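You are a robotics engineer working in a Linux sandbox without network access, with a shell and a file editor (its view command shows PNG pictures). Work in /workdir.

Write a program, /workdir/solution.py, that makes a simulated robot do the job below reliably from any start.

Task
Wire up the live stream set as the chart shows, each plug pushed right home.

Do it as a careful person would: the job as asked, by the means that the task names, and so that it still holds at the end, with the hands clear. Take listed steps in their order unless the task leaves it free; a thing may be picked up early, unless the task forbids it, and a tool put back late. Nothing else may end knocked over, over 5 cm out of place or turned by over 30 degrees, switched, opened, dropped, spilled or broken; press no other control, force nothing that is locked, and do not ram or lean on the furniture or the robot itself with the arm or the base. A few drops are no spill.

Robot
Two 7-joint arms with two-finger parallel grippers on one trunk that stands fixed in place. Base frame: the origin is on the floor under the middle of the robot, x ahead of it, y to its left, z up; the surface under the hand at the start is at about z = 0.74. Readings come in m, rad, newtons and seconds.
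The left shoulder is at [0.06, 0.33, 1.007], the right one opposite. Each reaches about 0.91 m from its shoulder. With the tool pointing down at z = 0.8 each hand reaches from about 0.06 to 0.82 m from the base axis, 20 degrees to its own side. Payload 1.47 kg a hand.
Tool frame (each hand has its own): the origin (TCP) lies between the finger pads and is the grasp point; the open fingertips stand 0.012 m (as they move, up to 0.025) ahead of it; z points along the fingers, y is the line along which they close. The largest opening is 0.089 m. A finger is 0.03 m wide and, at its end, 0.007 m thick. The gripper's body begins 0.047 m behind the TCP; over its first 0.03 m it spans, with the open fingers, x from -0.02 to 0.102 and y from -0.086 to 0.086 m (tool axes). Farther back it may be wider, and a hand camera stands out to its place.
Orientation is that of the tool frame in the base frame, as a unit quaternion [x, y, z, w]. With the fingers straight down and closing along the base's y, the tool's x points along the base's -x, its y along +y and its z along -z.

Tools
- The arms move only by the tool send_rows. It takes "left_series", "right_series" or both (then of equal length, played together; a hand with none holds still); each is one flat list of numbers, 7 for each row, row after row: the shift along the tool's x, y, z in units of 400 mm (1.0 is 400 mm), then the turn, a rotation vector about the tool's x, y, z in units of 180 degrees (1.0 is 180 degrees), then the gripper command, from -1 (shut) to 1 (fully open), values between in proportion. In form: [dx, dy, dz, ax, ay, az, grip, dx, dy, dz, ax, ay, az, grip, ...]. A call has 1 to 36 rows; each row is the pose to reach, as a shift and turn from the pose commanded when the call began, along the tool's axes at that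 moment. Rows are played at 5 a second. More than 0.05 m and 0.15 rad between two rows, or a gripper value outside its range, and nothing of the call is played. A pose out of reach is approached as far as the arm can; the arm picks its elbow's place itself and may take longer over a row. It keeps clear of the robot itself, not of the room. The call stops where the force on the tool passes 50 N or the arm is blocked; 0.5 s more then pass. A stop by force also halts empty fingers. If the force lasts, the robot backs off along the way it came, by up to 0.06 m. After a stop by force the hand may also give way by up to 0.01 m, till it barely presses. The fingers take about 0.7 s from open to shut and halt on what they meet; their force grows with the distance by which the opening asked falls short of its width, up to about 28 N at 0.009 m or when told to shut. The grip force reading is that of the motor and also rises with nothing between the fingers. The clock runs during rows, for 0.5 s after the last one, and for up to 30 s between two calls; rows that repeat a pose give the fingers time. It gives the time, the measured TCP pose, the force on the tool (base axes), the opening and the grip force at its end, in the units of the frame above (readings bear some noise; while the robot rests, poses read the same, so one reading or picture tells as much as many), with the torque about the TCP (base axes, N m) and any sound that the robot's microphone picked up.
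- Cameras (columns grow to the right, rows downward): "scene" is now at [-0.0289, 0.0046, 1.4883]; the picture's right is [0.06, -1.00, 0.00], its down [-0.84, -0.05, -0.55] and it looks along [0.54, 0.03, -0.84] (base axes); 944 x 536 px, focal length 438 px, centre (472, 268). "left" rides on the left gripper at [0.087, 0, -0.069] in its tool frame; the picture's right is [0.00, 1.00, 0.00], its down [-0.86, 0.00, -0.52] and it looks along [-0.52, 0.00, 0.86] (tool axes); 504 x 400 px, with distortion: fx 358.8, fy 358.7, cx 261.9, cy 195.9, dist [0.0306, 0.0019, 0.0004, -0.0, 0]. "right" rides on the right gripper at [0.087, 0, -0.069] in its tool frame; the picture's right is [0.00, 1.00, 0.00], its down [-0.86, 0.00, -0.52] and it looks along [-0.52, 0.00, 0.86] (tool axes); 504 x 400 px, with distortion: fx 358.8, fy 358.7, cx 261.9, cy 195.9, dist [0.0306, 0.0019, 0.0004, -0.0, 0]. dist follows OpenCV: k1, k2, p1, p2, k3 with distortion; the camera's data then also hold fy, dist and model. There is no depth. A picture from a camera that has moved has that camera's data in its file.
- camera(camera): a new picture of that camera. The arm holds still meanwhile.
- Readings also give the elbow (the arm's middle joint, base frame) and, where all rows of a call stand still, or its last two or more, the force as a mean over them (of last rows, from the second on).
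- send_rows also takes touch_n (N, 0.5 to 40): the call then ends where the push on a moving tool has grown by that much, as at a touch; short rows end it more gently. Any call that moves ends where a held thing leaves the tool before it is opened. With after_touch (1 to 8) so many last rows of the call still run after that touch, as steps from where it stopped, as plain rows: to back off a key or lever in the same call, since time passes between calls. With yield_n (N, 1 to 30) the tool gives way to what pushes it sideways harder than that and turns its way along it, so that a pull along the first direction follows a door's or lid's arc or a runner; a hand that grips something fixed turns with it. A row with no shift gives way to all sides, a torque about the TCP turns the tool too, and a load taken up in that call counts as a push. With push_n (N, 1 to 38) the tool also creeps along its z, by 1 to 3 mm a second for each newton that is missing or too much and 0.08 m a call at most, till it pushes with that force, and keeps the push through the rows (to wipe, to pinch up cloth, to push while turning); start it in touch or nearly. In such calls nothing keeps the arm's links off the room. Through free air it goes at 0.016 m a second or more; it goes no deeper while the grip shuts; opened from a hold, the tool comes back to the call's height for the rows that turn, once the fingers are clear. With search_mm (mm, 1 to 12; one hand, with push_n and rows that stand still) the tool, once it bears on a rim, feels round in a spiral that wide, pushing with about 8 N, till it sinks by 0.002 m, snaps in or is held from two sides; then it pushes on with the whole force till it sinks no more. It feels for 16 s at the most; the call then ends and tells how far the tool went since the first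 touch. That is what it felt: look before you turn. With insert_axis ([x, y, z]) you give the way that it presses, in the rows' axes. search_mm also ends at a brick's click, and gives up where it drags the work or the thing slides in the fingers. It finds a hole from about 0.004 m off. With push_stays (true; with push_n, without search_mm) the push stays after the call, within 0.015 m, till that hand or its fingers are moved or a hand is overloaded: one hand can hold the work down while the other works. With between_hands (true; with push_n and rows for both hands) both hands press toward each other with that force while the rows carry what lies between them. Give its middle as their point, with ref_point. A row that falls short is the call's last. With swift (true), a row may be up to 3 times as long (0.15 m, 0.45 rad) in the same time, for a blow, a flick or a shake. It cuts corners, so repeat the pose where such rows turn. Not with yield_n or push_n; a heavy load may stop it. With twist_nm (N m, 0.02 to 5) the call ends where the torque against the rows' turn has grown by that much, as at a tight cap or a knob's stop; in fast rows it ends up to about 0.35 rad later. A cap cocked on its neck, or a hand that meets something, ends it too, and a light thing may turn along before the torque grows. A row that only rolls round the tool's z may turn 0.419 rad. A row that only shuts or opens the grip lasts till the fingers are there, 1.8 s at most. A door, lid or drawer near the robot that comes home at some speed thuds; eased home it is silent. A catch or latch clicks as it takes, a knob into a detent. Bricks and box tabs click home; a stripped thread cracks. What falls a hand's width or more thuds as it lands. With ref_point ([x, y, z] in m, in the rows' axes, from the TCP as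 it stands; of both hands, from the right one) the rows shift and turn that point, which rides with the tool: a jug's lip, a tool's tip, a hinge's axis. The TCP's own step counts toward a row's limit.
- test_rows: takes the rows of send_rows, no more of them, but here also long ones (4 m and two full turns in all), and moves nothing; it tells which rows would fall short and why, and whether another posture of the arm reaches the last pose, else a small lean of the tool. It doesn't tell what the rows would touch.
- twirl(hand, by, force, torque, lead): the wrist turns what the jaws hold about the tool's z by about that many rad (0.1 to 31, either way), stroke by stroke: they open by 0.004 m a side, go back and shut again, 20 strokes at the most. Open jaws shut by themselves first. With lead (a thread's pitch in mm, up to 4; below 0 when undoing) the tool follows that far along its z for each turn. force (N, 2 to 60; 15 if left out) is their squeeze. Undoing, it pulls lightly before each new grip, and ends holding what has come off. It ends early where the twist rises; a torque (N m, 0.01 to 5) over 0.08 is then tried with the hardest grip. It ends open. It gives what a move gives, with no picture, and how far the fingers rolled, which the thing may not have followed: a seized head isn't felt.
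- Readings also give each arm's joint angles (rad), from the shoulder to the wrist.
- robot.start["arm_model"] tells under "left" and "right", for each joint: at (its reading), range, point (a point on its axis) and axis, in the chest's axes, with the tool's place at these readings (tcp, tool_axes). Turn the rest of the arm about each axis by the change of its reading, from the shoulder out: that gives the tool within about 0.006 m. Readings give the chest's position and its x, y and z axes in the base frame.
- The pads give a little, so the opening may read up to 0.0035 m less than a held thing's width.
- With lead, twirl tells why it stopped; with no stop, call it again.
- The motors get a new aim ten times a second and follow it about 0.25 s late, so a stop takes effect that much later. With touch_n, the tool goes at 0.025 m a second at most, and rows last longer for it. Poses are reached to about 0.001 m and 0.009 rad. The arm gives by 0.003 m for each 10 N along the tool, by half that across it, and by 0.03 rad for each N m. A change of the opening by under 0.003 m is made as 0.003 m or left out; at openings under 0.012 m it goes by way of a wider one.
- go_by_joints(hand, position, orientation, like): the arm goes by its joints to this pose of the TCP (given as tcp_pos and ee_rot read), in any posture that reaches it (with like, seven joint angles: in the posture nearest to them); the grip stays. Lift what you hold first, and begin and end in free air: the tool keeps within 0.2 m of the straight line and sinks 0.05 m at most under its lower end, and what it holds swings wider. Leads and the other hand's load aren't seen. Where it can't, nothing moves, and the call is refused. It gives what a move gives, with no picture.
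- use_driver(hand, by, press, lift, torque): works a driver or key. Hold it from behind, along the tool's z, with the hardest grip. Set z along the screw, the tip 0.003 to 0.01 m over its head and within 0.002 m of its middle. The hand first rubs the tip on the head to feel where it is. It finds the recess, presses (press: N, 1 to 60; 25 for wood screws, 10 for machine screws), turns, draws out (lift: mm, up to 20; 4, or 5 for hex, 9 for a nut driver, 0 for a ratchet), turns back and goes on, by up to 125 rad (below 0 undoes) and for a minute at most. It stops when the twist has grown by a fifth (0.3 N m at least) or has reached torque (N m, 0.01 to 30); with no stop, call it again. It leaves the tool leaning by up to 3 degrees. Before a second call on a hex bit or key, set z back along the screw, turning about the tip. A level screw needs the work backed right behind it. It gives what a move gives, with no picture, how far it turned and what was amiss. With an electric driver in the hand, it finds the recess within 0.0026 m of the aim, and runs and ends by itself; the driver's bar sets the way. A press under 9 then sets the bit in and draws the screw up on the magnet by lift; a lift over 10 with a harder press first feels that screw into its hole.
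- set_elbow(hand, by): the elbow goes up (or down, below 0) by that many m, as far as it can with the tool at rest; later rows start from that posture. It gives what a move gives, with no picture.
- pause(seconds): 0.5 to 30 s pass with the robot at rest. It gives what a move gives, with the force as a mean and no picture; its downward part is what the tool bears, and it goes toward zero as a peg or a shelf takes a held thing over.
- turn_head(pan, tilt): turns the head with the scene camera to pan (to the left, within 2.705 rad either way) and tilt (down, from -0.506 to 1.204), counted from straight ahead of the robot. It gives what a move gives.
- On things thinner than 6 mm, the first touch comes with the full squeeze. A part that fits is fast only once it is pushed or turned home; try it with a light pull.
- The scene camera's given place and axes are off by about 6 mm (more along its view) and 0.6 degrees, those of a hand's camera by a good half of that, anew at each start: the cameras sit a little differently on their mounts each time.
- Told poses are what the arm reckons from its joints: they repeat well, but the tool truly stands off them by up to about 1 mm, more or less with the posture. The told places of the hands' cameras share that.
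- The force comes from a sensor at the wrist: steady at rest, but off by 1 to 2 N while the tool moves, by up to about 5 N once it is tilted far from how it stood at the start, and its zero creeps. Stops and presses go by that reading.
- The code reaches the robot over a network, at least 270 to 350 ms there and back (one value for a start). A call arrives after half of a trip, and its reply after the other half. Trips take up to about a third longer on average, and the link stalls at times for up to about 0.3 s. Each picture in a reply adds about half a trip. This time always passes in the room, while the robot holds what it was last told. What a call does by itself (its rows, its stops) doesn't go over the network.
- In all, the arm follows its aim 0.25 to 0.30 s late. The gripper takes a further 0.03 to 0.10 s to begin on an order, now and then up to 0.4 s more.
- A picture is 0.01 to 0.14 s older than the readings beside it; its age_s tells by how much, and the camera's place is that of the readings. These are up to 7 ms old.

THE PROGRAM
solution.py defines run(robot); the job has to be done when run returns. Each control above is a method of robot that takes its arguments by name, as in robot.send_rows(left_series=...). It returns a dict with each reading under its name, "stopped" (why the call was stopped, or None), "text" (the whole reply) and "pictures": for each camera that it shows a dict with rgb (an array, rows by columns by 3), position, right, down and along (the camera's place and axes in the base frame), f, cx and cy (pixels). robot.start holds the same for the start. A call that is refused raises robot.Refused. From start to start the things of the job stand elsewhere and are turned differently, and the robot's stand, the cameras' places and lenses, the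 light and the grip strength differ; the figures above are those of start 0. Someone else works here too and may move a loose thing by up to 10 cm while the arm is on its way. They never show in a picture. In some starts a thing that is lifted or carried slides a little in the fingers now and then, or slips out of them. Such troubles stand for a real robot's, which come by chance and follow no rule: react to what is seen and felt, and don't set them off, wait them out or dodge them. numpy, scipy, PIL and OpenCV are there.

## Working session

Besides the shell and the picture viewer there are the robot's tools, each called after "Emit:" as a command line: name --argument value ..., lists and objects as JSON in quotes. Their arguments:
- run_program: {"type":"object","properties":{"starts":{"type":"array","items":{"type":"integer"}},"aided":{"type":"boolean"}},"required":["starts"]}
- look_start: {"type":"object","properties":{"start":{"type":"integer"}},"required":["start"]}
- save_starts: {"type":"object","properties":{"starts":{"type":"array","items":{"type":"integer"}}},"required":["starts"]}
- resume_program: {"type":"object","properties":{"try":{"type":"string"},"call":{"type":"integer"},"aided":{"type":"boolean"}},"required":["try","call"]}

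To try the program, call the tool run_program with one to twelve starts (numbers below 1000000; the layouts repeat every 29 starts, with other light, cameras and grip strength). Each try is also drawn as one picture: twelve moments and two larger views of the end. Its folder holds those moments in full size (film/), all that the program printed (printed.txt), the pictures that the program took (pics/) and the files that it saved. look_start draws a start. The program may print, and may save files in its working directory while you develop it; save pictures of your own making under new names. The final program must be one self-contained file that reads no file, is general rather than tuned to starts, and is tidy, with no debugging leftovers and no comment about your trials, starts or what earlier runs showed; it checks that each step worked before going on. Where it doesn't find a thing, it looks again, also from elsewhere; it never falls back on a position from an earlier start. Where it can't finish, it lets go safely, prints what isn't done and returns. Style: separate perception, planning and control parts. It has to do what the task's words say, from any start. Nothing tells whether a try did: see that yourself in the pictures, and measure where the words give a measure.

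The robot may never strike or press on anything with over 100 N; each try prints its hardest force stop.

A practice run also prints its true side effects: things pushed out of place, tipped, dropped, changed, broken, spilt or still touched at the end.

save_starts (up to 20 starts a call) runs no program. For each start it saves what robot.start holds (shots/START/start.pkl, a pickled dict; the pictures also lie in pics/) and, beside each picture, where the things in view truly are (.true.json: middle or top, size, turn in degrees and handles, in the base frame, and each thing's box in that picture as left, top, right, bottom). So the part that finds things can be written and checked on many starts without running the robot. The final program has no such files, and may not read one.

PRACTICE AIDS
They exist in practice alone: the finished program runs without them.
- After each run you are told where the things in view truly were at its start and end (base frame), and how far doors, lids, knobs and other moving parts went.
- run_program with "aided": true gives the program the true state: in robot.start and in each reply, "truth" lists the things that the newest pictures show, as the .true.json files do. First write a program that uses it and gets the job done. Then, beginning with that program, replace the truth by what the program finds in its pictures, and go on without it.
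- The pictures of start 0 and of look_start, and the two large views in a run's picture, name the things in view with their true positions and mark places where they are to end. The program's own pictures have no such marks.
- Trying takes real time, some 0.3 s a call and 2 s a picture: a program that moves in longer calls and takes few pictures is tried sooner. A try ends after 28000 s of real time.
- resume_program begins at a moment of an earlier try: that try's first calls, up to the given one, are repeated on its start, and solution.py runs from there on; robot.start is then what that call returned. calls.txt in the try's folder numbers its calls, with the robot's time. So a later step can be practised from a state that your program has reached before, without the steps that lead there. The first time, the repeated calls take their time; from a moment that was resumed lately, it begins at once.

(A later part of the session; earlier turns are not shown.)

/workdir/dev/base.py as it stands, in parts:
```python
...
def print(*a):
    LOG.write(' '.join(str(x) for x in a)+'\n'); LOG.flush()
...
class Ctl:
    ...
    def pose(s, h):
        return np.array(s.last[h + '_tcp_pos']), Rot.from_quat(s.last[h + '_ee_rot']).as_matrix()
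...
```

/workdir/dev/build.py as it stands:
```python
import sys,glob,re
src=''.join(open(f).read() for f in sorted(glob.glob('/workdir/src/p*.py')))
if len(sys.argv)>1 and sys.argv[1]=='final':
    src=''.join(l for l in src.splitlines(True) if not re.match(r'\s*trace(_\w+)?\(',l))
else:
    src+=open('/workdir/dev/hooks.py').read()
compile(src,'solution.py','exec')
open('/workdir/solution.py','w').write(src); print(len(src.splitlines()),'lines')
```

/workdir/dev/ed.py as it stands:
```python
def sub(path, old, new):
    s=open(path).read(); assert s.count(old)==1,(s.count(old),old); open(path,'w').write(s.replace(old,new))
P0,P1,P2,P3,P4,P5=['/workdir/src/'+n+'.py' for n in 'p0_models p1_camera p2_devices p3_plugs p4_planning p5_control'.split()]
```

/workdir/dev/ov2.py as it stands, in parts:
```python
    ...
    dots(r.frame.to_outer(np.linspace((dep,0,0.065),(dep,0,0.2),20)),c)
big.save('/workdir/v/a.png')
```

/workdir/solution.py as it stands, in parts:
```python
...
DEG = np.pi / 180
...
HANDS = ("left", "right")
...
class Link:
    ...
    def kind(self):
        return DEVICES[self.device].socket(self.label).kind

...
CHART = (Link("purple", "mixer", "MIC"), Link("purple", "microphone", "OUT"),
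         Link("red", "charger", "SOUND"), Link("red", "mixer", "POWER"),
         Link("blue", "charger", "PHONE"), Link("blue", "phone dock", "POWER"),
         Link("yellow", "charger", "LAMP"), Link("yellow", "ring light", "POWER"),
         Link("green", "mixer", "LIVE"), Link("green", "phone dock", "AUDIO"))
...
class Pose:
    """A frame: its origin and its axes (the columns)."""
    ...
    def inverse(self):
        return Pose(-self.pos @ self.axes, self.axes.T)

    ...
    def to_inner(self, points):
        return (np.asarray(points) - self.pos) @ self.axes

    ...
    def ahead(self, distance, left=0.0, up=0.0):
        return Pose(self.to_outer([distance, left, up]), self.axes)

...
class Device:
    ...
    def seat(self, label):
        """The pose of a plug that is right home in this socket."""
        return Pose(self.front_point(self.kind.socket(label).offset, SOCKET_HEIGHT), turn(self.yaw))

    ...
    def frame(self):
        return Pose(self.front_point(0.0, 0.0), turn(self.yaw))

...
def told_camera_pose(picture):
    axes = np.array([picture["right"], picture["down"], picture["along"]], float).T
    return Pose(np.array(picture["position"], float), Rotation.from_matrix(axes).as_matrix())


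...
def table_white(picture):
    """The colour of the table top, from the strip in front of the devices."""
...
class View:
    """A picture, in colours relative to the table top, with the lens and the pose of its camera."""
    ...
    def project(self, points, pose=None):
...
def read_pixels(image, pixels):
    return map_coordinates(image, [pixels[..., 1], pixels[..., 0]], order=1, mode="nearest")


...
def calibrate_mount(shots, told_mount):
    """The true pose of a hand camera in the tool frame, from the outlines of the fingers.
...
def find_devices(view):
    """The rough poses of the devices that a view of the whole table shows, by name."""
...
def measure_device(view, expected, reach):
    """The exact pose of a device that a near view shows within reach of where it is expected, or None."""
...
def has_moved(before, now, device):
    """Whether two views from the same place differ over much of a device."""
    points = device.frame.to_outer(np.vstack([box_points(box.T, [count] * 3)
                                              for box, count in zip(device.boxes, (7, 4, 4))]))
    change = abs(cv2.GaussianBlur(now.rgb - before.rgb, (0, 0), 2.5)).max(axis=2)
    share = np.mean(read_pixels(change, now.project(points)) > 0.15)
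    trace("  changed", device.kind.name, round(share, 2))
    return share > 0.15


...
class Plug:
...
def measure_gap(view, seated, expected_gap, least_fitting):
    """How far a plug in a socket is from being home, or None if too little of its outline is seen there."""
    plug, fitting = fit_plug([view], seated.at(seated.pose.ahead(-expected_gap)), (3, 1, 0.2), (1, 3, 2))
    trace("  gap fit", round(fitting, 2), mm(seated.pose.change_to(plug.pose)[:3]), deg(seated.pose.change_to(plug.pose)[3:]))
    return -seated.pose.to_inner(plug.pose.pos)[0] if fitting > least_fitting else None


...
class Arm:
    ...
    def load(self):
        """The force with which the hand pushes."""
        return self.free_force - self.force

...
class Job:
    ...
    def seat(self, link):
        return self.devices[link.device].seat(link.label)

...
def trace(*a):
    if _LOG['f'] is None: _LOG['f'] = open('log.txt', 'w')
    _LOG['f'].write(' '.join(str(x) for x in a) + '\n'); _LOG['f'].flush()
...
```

Emit:
run_program --starts '[225,214,241,252,253,243]'

```text
start 225: the program ran to its end; ended at 793 s after 366 calls; force stops 0; side effects: none; picture: runs/041_start225/film.png
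truly, at the start (base frame, m): purple lead middle [0.529, 0.284, 0.743]; purple plug middle [0.651, 0.349, 0.747], turned -85.0 degrees; purple plug middle [0.66, 0.241, 0.747], turned -85.0 degrees; red lead middle [0.531, 0.104, 0.743]; red plug middle [0.658, 0.121, 0.745], turned -107.0 degrees; red plug middle [0.626, 0.018, 0.745], turned -107.0 degrees; green lead middle [0.448, -0.096, 0.743]; green plug middle [0.535, 0.002, 0.746], turned -66.0 degrees; green plug middle [0.579, -0.096, 0.746], turned -66.0 degrees; blue lead middle [0.483, -0.219, 0.743]; blue plug middle [0.588, -0.145, 0.745], turned -80.0 degrees; blue plug middle [0.607, -0.252, 0.745], turned -80.0 degrees; yellow lead middle [0.436, -0.388, 0.743]; yellow plug middle [0.516, -0.287, 0.746], turned -63.0 degrees; yellow plug middle [0.565, -0.383, 0.746], turned -63.0 degrees
truly, at the end (base frame, m): purple lead middle [0.591, 0.238, 0.756]; purple plug middle [0.718, 0.295, 0.774], turned -82.0 degrees; purple plug middle [0.715, 0.195, 0.774], turned -88.0 degrees; red lead middle [0.585, 0.062, 0.755]; red plug middle [0.71, 0.107, 0.773], turned -89.0 degrees; red plug middle [0.687, -0.014, 0.773], turned -102.0 degrees; green lead middle [0.586, -0.062, 0.758]; green plug middle [0.714, 0.063, 0.774], turned -89.0 degrees; green plug middle [0.65, -0.208, 0.774], turned -92.0 degrees; blue lead middle [0.555, -0.139, 0.755]; blue plug middle [0.676, -0.058, 0.774], turned -102.0 degrees; blue plug middle [0.645, -0.255, 0.774], turned -93.0 degrees; yellow lead middle [0.581, -0.245, 0.762]; yellow plug middle [0.667, -0.103, 0.774], turned -101.0 degrees; yellow plug middle [0.674, -0.395, 0.774], turned -91.0 degrees

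start 214: the program ran to its end; ended at 1011 s after 455 calls; force stops 0; side effects: none; picture: runs/041_start214/film.png
truly, at the start (base frame, m): purple lead middle [0.403, 0.353, 0.743]; purple plug middle [0.51, 0.441, 0.747], turned -74.0 degrees; purple plug middle [0.541, 0.337, 0.747], turned -74.0 degrees; red lead middle [0.437, 0.217, 0.742]; red plug middle [0.552, 0.255, 0.745], turned -90.0 degrees; red plug middle [0.552, 0.147, 0.745], turned -90.0 degrees; green lead middle [0.372, 0.058, 0.743]; green plug middle [0.459, 0.145, 0.746], turned -80.0 degrees; green plug middle [0.509, 0.045, 0.746], turned -68.0 degrees; blue lead middle [0.357, 0.029, 0.743]; blue plug middle [0.471, 0.095, 0.745], turned -82.0 degrees; blue plug middle [0.474, -0.008, 0.745], turned -82.0 degrees; yellow lead middle [0.308, -0.213, 0.742]; yellow plug middle [0.418, -0.146, 0.746], turned -83.0 degrees; yellow plug middle [0.43, -0.252, 0.746], turned -83.0 degrees; ring light middle [0.641, -0.259, 0.929], turned -100.0 degrees
truly, at the end (base frame, m): purple lead middle [0.481, 0.394, 0.756]; purple plug middle [0.611, 0.464, 0.774], turned -80.0 degrees; purple plug middle [0.6, 0.347, 0.774], turned -83.0 degrees; red lead middle [0.486, 0.202, 0.755]; red plug middle [0.603, 0.259, 0.773], turned -82.0 degrees; red plug middle [0.595, 0.129, 0.773], turned -86.0 degrees; green lead middle [0.551, 0.052, 0.762]; green plug middle [0.613, 0.216, 0.774], turned -82.0 degrees; green plug middle [0.668, -0.051, 0.774], turned -86.0 degrees; blue lead middle [0.526, -0.029, 0.756]; blue plug middle [0.598, 0.082, 0.774], turned -85.0 degrees; blue plug middle [0.667, -0.099, 0.773], turned -87.0 degrees; yellow lead middle [0.494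, -0.101, 0.779]; yellow plug middle [0.602, 0.036, 0.774], turned -85.0 degrees; yellow plug middle [0.562, -0.245, 0.774], turned -100.0 degrees; microphone middle [0.673, 0.475, 0.863], turned -81.0 degrees
Taking it up anew: the plug had to be laid out first
Taking it up anew: the plug had to be laid out first
Taking it up anew: the plug had to be laid out first

start 241: the program ran to its end; ended at 986 s after 446 calls; force stops 0; side effects: none; picture: runs/041_start241/film.png
truly, at the start (base frame, m): purple lead middle [0.37, 0.294, 0.744]; purple plug middle [0.494, 0.355, 0.747], turned -87.0 degrees; purple plug middle [0.5, 0.248, 0.747], turned -86.0 degrees; red lead middle [0.405, 0.216, 0.743]; red plug middle [0.497, 0.306, 0.745], turned -69.0 degrees; red plug middle [0.532, 0.205, 0.745], turned -73.0 degrees; green lead middle [0.392, 0.112, 0.744]; green plug middle [0.52, 0.135, 0.746], turned -102.0 degrees; green plug middle [0.495, 0.032, 0.746], turned -105.0 degrees; blue lead middle [0.432, -0.136, 0.743]; blue plug middle [0.56, -0.128, 0.745], turned -111.0 degrees; blue plug middle [0.521, -0.229, 0.745], turned -111.0 degrees; yellow lead middle [0.302, -0.283, 0.742]; yellow plug middle [0.427, -0.256, 0.746], turned -103.0 degrees; yellow plug middle [0.404, -0.36, 0.746], turned -103.0 degrees; ring light middle [0.655, -0.345, 0.929], turned -90.0 degrees
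truly, at the end (base frame, m): purple lead middle [0.496, 0.322, 0.756]; purple plug middle [0.622, 0.375, 0.774], turned -92.0 degrees; purple plug middle [0.621, 0.259, 0.774], turned -96.0 degrees; red lead middle [0.485, 0.109, 0.754]; red plug middle [0.603, 0.173, 0.774], turned -97.0 degrees; red plug middle [0.588, 0.039, 0.774], turned -96.0 degrees; green lead middle [0.56, -0.014, 0.77]; green plug middle [0.603, 0.128, 0.774], turned -95.0 degrees; green plug middle [0.705, -0.135, 0.774], turned -93.0 degrees; blue lead middle [0.541, -0.115, 0.755]; blue plug middle [0.583, -0.007, 0.774], turned -94.0 degrees; blue plug middle [0.7, -0.183, 0.773], turned -93.0 degrees; yellow lead middle [0.488, -0.195, 0.755]; yellow plug middle [0.58, -0.053, 0.774], turned -94.0 degrees; yellow plug middle [0.574, -0.345, 0.774], turned -91.0 degrees; ring light middle [0.655, -0.345, 0.929], turned -90.0 degrees

start 252: the program ran to its end; ended at 763 s after 357 calls; force stops 0; side effects: none; picture: runs/041_start252/film.png
truly, at the start (base frame, m): purple lead middle [0.437, 0.294, 0.743]; purple plug middle [0.575, 0.3, 0.747], turned -111.0 degrees; purple plug middle [0.536, 0.199, 0.747], turned -111.0 degrees; red lead middle [0.445, -0.004, 0.743]; red plug middle [0.552, 0.066, 0.745], turned -81.0 degrees; red plug middle [0.569, -0.041, 0.745], turned -82.0 degrees; green lead middle [0.476, -0.053, 0.744]; green plug middle [0.592, 0.01, 0.746], turned -86.0 degrees; green plug middle [0.599, -0.099, 0.746], turned -86.0 degrees; blue lead middle [0.439, -0.218, 0.743]; blue plug middle [0.538, -0.138, 0.745], turned -76.0 degrees; blue plug middle [0.565, -0.242, 0.745], turned -76.0 degrees; yellow lead middle [0.352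, -0.274, 0.742]; yellow plug middle [0.46, -0.204, 0.747], turned -82.0 degrees; yellow plug middle [0.475, -0.311, 0.746], turned -82.0 degrees; microphone middle [0.698, 0.311, 0.863], turned -82.0 degrees
truly, at the end (base frame, m): purple lead middle [0.509, 0.243, 0.757]; purple plug middle [0.636, 0.301, 0.774], turned -81.0 degrees; purple plug middle [0.633, 0.204, 0.774], turned -89.0 degrees; red lead middle [0.522, 0.048, 0.755]; red plug middle [0.627, 0.116, 0.774], turned -89.0 degrees; red plug middle [0.645, -0.02, 0.773], turned -92.0 degrees; green lead middle [0.584, -0.077, 0.758]; green plug middle [0.631, 0.072, 0.774], turned -88.0 degrees; green plug middle [0.723, -0.201, 0.774], turned -95.0 degrees; blue lead middle [0.574, -0.17, 0.758]; blue plug middle [0.644, -0.067, 0.774], turned -89.0 degrees; blue plug middle [0.717, -0.249, 0.774], turned -94.0 degrees; yellow lead middle [0.543, -0.249, 0.756]; yellow plug middle [0.644, -0.112, 0.774], turned -94.0 degrees; yellow plug middle [0.625, -0.395, 0.774], turned -91.0 degrees; ring light middle [0.705, -0.395, 0.929], turned -90.0 degrees

start 253: the program ran to its end; ended at 805 s after 357 calls; force stops 0; side effects: none; picture: runs/041_start253/film.png
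truly, at the start (base frame, m): purple lead middle [0.428, 0.257, 0.743]; purple plug middle [0.55, 0.321, 0.747], turned -86.0 degrees; purple plug middle [0.559, 0.213, 0.747], turned -85.0 degrees; red lead middle [0.431, 0.226, 0.744]; red plug middle [0.558, 0.27, 0.745], turned -96.0 degrees; red plug middle [0.534, 0.16, 0.745], turned -88.0 degrees; green lead middle [0.52, -0.052, 0.743]; green plug middle [0.617, 0.036, 0.746], turned -72.0 degrees; green plug middle [0.65, -0.067, 0.746], turned -72.0 degrees; blue lead middle [0.401, -0.129, 0.743]; blue plug middle [0.483, -0.048, 0.745], turned -61.0 degrees; blue plug middle [0.536, -0.142, 0.745], turned -61.0 degrees; yellow lead middle [0.34, -0.232, 0.741]; yellow plug middle [0.461, -0.189, 0.746], turned -95.0 degrees; yellow plug middle [0.452, -0.295, 0.746], turned -95.0 degrees; ring light middle [0.705, -0.295, 0.929], turned -90.0 degrees
truly, at the end (base frame, m): purple lead middle [0.529, 0.343, 0.756]; purple plug middle [0.669, 0.395, 0.774], turned -80.0 degrees; purple plug middle [0.638, 0.3, 0.774], turned -88.0 degrees; red lead middle [0.541, 0.136, 0.756]; red plug middle [0.632, 0.213, 0.774], turned -90.0 degrees; red plug middle [0.675, 0.081, 0.773], turned -90.0 degrees; green lead middle [0.572, 0.023, 0.756]; green plug middle [0.637, 0.168, 0.774], turned -88.0 degrees; green plug middle [0.701, -0.097, 0.774], turned -87.0 degrees; blue lead middle [0.58, -0.05, 0.756]; blue plug middle [0.677, 0.034, 0.774], turned -87.0 degrees; blue plug middle [0.7, -0.145, 0.773], turned -87.0 degrees; yellow lead middle [0.561, -0.145, 0.756]; yellow plug middle [0.68, -0.012, 0.774], turned -87.0 degrees; yellow plug middle [0.625, -0.295, 0.774], turned -90.0 degrees

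start 243: the program ran to its end; ended at 933 s after 420 calls; force stops 0; side effects: none; picture: runs/041_start243/film.png
truly, at the start (base frame, m): purple lead middle [0.403, 0.353, 0.743]; purple plug middle [0.51, 0.441, 0.747], turned -74.0 degrees; purple plug middle [0.541, 0.337, 0.747], turned -74.0 degrees; red lead middle [0.437, 0.217, 0.742]; red plug middle [0.552, 0.255, 0.745], turned -90.0 degrees; red plug middle [0.552, 0.147, 0.745], turned -90.0 degrees; green lead middle [0.372, 0.058, 0.743]; green plug middle [0.459, 0.145, 0.746], turned -80.0 degrees; green plug middle [0.509, 0.045, 0.746], turned -68.0 degrees; blue lead middle [0.357, 0.029, 0.743]; blue plug middle [0.471, 0.095, 0.745], turned -82.0 degrees; blue plug middle [0.474, -0.008, 0.745], turned -82.0 degrees; yellow lead middle [0.308, -0.213, 0.742]; yellow plug middle [0.418, -0.146, 0.746], turned -83.0 degrees; yellow plug middle [0.43, -0.252, 0.746], turned -83.0 degrees; ring light middle [0.641, -0.259, 0.929], turned -100.0 degrees
truly, at the end (base frame, m): purple lead middle [0.479, 0.393, 0.756]; purple plug middle [0.61, 0.465, 0.774], turned -81.0 degrees; purple plug middle [0.597, 0.345, 0.774], turned -81.0 degrees; red lead middle [0.484, 0.201, 0.755]; red plug middle [0.602, 0.256, 0.773], turned -81.0 degrees; red plug middle [0.592, 0.129, 0.773], turned -87.0 degrees; green lead middle [0.54, 0.066, 0.765]; green plug middle [0.613, 0.214, 0.774], turned -81.0 degrees; green plug middle [0.667, -0.052, 0.774], turned -86.0 degrees; blue lead middle [0.525, -0.029, 0.756]; blue plug middle [0.595, 0.082, 0.774], turned -86.0 degrees; blue plug middle [0.666, -0.1, 0.774], turned -87.0 degrees; yellow lead middle [0.486, -0.095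, 0.755]; yellow plug middle [0.599, 0.036, 0.774], turned -86.0 degrees; yellow plug middle [0.562, -0.245, 0.774], turned -100.0 degrees; microphone middle [0.672, 0.475, 0.863], turned -81.0 degrees
Taking it up anew: the plug had to be laid out first
Taking it up anew: the plug had to be laid out first
```

```bash
cd /workdir; python3 dev/sum.py 41 | cut -c1-200; grep -c leant runs/041*/log.txt; cp -r src src_run041; cat dev/sum.py; ls runs/041_start243 | grep -v pkl; ls runs/041_start243/pics | head -20; ls runs/041_start243/pics | wc -l; cat runs/041_start243/pics/$(ls runs/041_start243/pics | grep json | tail -1)
```

```text
== 041_start214 Taking it up anew: the plug had to be laid out first
Taking it up anew: the plug had to be laid out first
Taking it up anew: the plug had to be laid out first
    607 SETBACK ['green lead to mixer LIVE'] the plug had to be laid out first
    707 SETBACK ['green lead to phone dock AUDIO'] the plug had to be laid out first
    752 SETBACK ['green lead to phone dock AUDIO'] the plug had to be laid out first
    snaps 10 gaps [-0.2, 0.1, 0.7, 0.9, 0.0, -0.0, 0.1, -0.1, 0.1, 0.0] minfit 0.65
    moved {'mic': (2, 0.4), 'mix': (5, -0.9), 'cha': (6, 0.8), 'pho': (3, 0.4), 'rin': (0, -0.1)}
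== 041_start225 
    snaps 10 gaps [-0.1, 0.4, 0.6, 1.2, 0.2, -0.2, 0.2, 0.1, 0.1, 0.7] minfit 0.66
    moved {'mic': (1, 0.1), 'mix': (4, 1.1), 'cha': (7, 0.7), 'pho': (4, 0.9), 'rin': (1, 0.0)}
== 041_start241 
    snaps 10 gaps [0.3, -0.3, 0.2, -0.0, 0.4, -0.3, -0.0, 0.1, 0.0, 0.8] minfit 0.66
    moved {'pho': (23, -0.8), 'mic': (1, 0.2), 'mix': (3, -0.4), 'cha': (3, -0.3), 'rin': (0, 0.1)}
== 041_start243 Taking it up anew: the plug had to be laid out first
Taking it up anew: the plug had to be laid out first
    593 SETBACK ['green lead to mixer LIVE'] the plug had to be laid out first
    694 SETBACK ['green lead to phone dock AUDIO'] the plug had to be laid out first
    snaps 10 gaps [-0.2, 0.2, 0.8, 0.5, 0.1, -0.0, 0.2, 0.3, 0.0, 0.2] minfit 0.65
    moved {'mic': (2, 0.0), 'mix': (2, 0.2), 'cha': (3, 0.4), 'pho': (2, 0.9), 'rin': (0, 0.0)}
== 041_start252 
    snaps 10 gaps [-0.6, 0.1, 0.2, 0.2, 0.2, -0.1, 0.3, -0.0, -0.1, -0.0] minfit 0.66
    moved {'mic': (1, 0.7), 'mix': (2, -0.3), 'cha': (10, 1.2), 'pho': (3, 0.7), 'rin': (0, -0.2)}
== 041_start253 
    snaps 10 gaps [-0.5, 0.4, 0.8, 0.3, 0.3, -0.2, 0.0, -0.0, 0.1, -0.1] minfit 0.66
    moved {'mic': (1, 0.5), 'mix': (5, 2.0), 'cha': (3, 0.9), 'pho': (3, -1.0), 'rin': (0, -0.1)}
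runs/041_start214/log.txt:0
runs/041_start225/log.txt:0
runs/041_start241/log.txt:0
runs/041_start243/log.txt:0
runs/041_start252/log.txt:0
runs/041_start253/log.txt:0
import sys,glob,re
import numpy as np
for d in sorted(glob.glob(f'/workdir/runs/{int(sys.argv[1]):03d}_*')):
    L=open(d+'/log.txt').read().splitlines()
    print('==',d.split('/')[-1],open(d+'/printed.txt').read().strip())
    first={};last={};insp={};link=None;snaps=0
    for i,l in enumerate(L):
        if l.startswith('SETBACK') or l.startswith('  hold '): print('   ',i,l[:110])
        if "'heard'" in l and 'snap' in l: snaps+=1
        for w in ('thud','crack','leant','left the','slid','slip'):
            if w in l and l.startswith('      .'): print('   !',i,l[:30],l[l.index('[(')-1:][:200])
        m=re.match(r'device (.*?) \(.*\((.*), (.*), (.*)\)$',l)
        if m: first.setdefault(m[1],np.array(m.groups()[1:],float))
        m=re.match(r'inspect (.* to (microphone|mixer|charger|phone dock|ring light) \w+) .*\(.*\((.*), (.*), (.*)\)$',l)
        if m: last[m[2]]=np.array(m.groups()[2:],float); link=m[1]; insp[link]=L[i+1].split()[2:4]
    print('    snaps',snaps,'gaps',[ (-float(v[1].strip('[,'))) for v in insp.values()],'minfit',min(float(v[0]) for v in insp.values()))
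    print('    moved',{k[:3]:(round(float(np.hypot(*(last[k]-first[k])[:2]))),round(float((last[k]-first[k])[2]),1)) for k in last})
calls.txt
film
film.png
log.txt
pics
printed.txt
solution.py
000_left.json
000_left.png
000_right.json
000_right.png
000_scene.json
000_scene.png
006_left.json
006_left.png
008_left.json
008_left.png
011_right.json
011_right.png
013_right.json
013_right.png
018_scene.json
018_scene.png
021_left.json
021_left.png
023_left.json
023_left.png
272
{"position": [0.4623, -0.2288, 0.9163], "right": [0.1662, 0.9861, 0.0007], "down": [0.8416, -0.1422, 0.5209], "along": [0.5138, -0.0859, -0.8536], "f": 358.8, "cx": 261.9, "cy": 195.9, "fy": 358.7, "dist": [0.0306, 0.0019, 0.0004, -0.0, 0], "model": "radial", "age_s": 0.092}
```

```bash
cd /workdir/dev; python3 - <<'EOF'
from ed import *
sub(P2,"""    share = np.mean(read_pixels(change, now.project(points)) > 0.15)
    trace("  changed", device.kind.name, round(share, 2))
    return share > 0.15
""","""    changed_share = np.mean(read_pixels(change, now.project(points)) > 0.15)
    trace("  changed", device.kind.name, round(changed_share, 2))
    return changed_share > 0.15
""")
EOF
cd ..; python3 dev/build.py final; python3 dev/lint.py; cp solution.py final_v1.py; grep -n "open(\|pickle\|print(\|import " solution.py; grep -n -i "start [0-9]\|trial[s ]\|run [0-9]\|layout\|debug" solution.py | grep '#\|"""'
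cat > dev/chk.py <<'EOF'
"""Offline check of final-build runs from their saved pictures: chk.py RUN"""
import sys,glob,json,os,numpy as np,cv2
sys.path.insert(0,'/workdir')
from final_v1 import *
def pic(f):
    d=json.load(open(f[:-3]+'json')); d['rgb']=cv2.imread(f)[...,::-1].copy(); return d
for d in sorted(glob.glob(f'/workdir/runs/{int(sys.argv[1]):03d}_*')):
    fs=sorted(glob.glob(d+'/pics/*.png'),key=lambda f:int(os.path.basename(f).split('_')[0]))[3:]
    fix={};white={}
    s,c=0.5168,0.8561
    told=Pose(np.array([0.087,0,-0.069]),Rotation.from_matrix(np.array([[0,1,0],[-c,0,-s],[-s,0,c]]).T).as_matrix())
    for h in HANDS:
        a,b=[pic(f) for f in fs if h in os.path.basename(f)][:2]
        m=calibrate_mount([(a,0.0887),(b,0.0403)],told); fix[h]=told.inverse()@(m or told); white[h]=table_white(a)
    def view(f):
        p=pic(f); h='left' if 'left' in os.path.basename(f) else 'right'
        return View(p,told_camera_pose(p)@fix[h],white[h])
    sc=[i for i,f in enumerate(fs) if 'scene' in f]
    def rough(i):
        p=pic(fs[i]); return find_devices(View(p,told_camera_pose(p),table_white(p)))
    r0,r1=rough(sc[0]),rough(sc[-1])
    early=[view(f) for f in fs[sc[0]+1:sc[1]]]; late=[view(f) for f in fs[sc[-1]+1:]]
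    def nearest(vs,p): return sorted(vs,key=lambda v:abs(v.pose.to_inner(p)[0])+0.1*np.linalg.norm(v.pose.pos-p))
    first={n:next(filter(None,(measure_device(v,r,0.04) for v in nearest(early,r.frame.pos))),None) for n,r in r0.items()}
    last={};gaps=[];tiles=[]
    for link in CHART:
        guess=r1.get(link.device) or first[link.device]
        if np.hypot(guess.x-first[link.device].x,guess.y-first[link.device].y)>0.08: guess=first[link.device]
        for v in nearest(late,guess.seat(link.label).pos)[:3]:
            dv=measure_device(v,guess,0.04)
            if dv: break
        if dv is None: gaps.append('?'); tiles.append(np.zeros((130,110,3),np.uint8)); continue
        last[link.device]=dv
        g=measure_gap(v,Plug(link.lead,link.kind,dv.seat(link.label)),0.0,0.38)
        gaps.append(None if g is None else round(float(g)*1000,1))
        x,y=v.project(dv.seat(link.label).ahead(-0.008).pos)
        t=cv2.getRectSubPix(np.clip(v.rgb*190,0,255).astype(np.uint8),(110,130),(float(x),float(y)))
        tiles.append(t[::-1,::-1,::-1])
    print(os.path.basename(d),'gaps',gaps,'moved',{k[:3]:(round(1000*np.hypot(last[k].x-first[k].x,last[k].y-first[k].y)),round(float(last[k].yaw-first[k].yaw)/DEG)) for k in last},flush=True)
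    row=np.hstack(tiles).copy(); cv2.putText(row,d.split('start')[-1],(2,14),0,0.5,(0,0,255),2)
    cv2.imwrite('/workdir/v/row_'+os.path.basename(d)+'.png',row)
rows=[cv2.imread(f) for f in sorted(glob.glob(f'/workdir/v/row_{int(sys.argv[1]):03d}_*'))]
cv2.imwrite('/workdir/v/a.png',np.vstack(rows))
EOF
python3 dev/chk.py 41
```

```text
2197 lines
trace? 846 pose, traced = expected.nudged(change[:6]), []
trace? 853 traced.append((view, points[clear], outward[clear],
trace? 859 for view, points, outward, edges, _ in traced]
trace? 861 fitting = min(np.sum(abs(misses) < 1.0) / count for misses, (*_, count) in zip(misses_by_view(change), traced))
7:from collections import Counter
8:from contextlib import suppress
9:from dataclasses import dataclass, replace
10:from functools import cached_property, lru_cache
11:from itertools import islice, permutations, product
13:import cv2
14:import numpy as np
15:from PIL import Image, ImageDraw, ImageFont
16:from scipy.ndimage import map_coordinates
17:from scipy.optimize import least_squares
18:from scipy.spatial import KDTree
19:from scipy.spatial.transform import Rotation
2128:            print("Taking it up anew:", setback)
2195:            print("Stopped:", trouble)
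2197:        print("Not done:", link)
041_start214 gaps [0.2, -0.1, '?', 0.7, '?', 0.2, '?', 0.2, 0.9, -0.0] moved {'mix': (5, -1), 'mic': (2, 0), 'pho': (4, 0), 'rin': (0, 0)}
041_start225 gaps [0.5, -0.1, 0.2, 0.5, -0.1, 0.2, 0.2, 0.8, 1.2, 0.1] moved {'mix': (3, 1), 'mic': (1, 0), 'cha': (8, 1), 'pho': (3, 1), 'rin': (0, 0)}
041_start241 gaps [0.7, -0.5, -0.2, 0.1, -0.1, -0.0, '?', 0.5, 0.6, 0.1] moved {'mix': (3, 0), 'mic': (1, 0), 'cha': (2, 0), 'pho': (22, -1), 'rin': (0, 0)}
041_start243 gaps [0.2, -0.2, 0.2, 0.9, -0.0, '?', 0.4, 0.8, 0.5, '?'] moved {'mix': (2, 0), 'mic': (1, 0), 'cha': (3, 1), 'rin': (1, -1)}
041_start252 gaps [-0.0, -0.7, 1.3, 0.2, 0.0, -0.5, -0.6, -0.5, 0.3, -0.7] moved {'mix': (2, 0), 'mic': (1, 1), 'cha': (10, 0), 'pho': (3, 1), 'rin': (1, 0)}
041_start253 gaps [0.7, -0.6, 0.5, 0.8, -0.2, 0.1, 0.0, -0.1, 0.4, 0.1] moved {'mix': (5, 2), 'mic': (1, 0), 'cha': (5, 1), 'pho': (4, -1), 'rin': (0, 0)}
```

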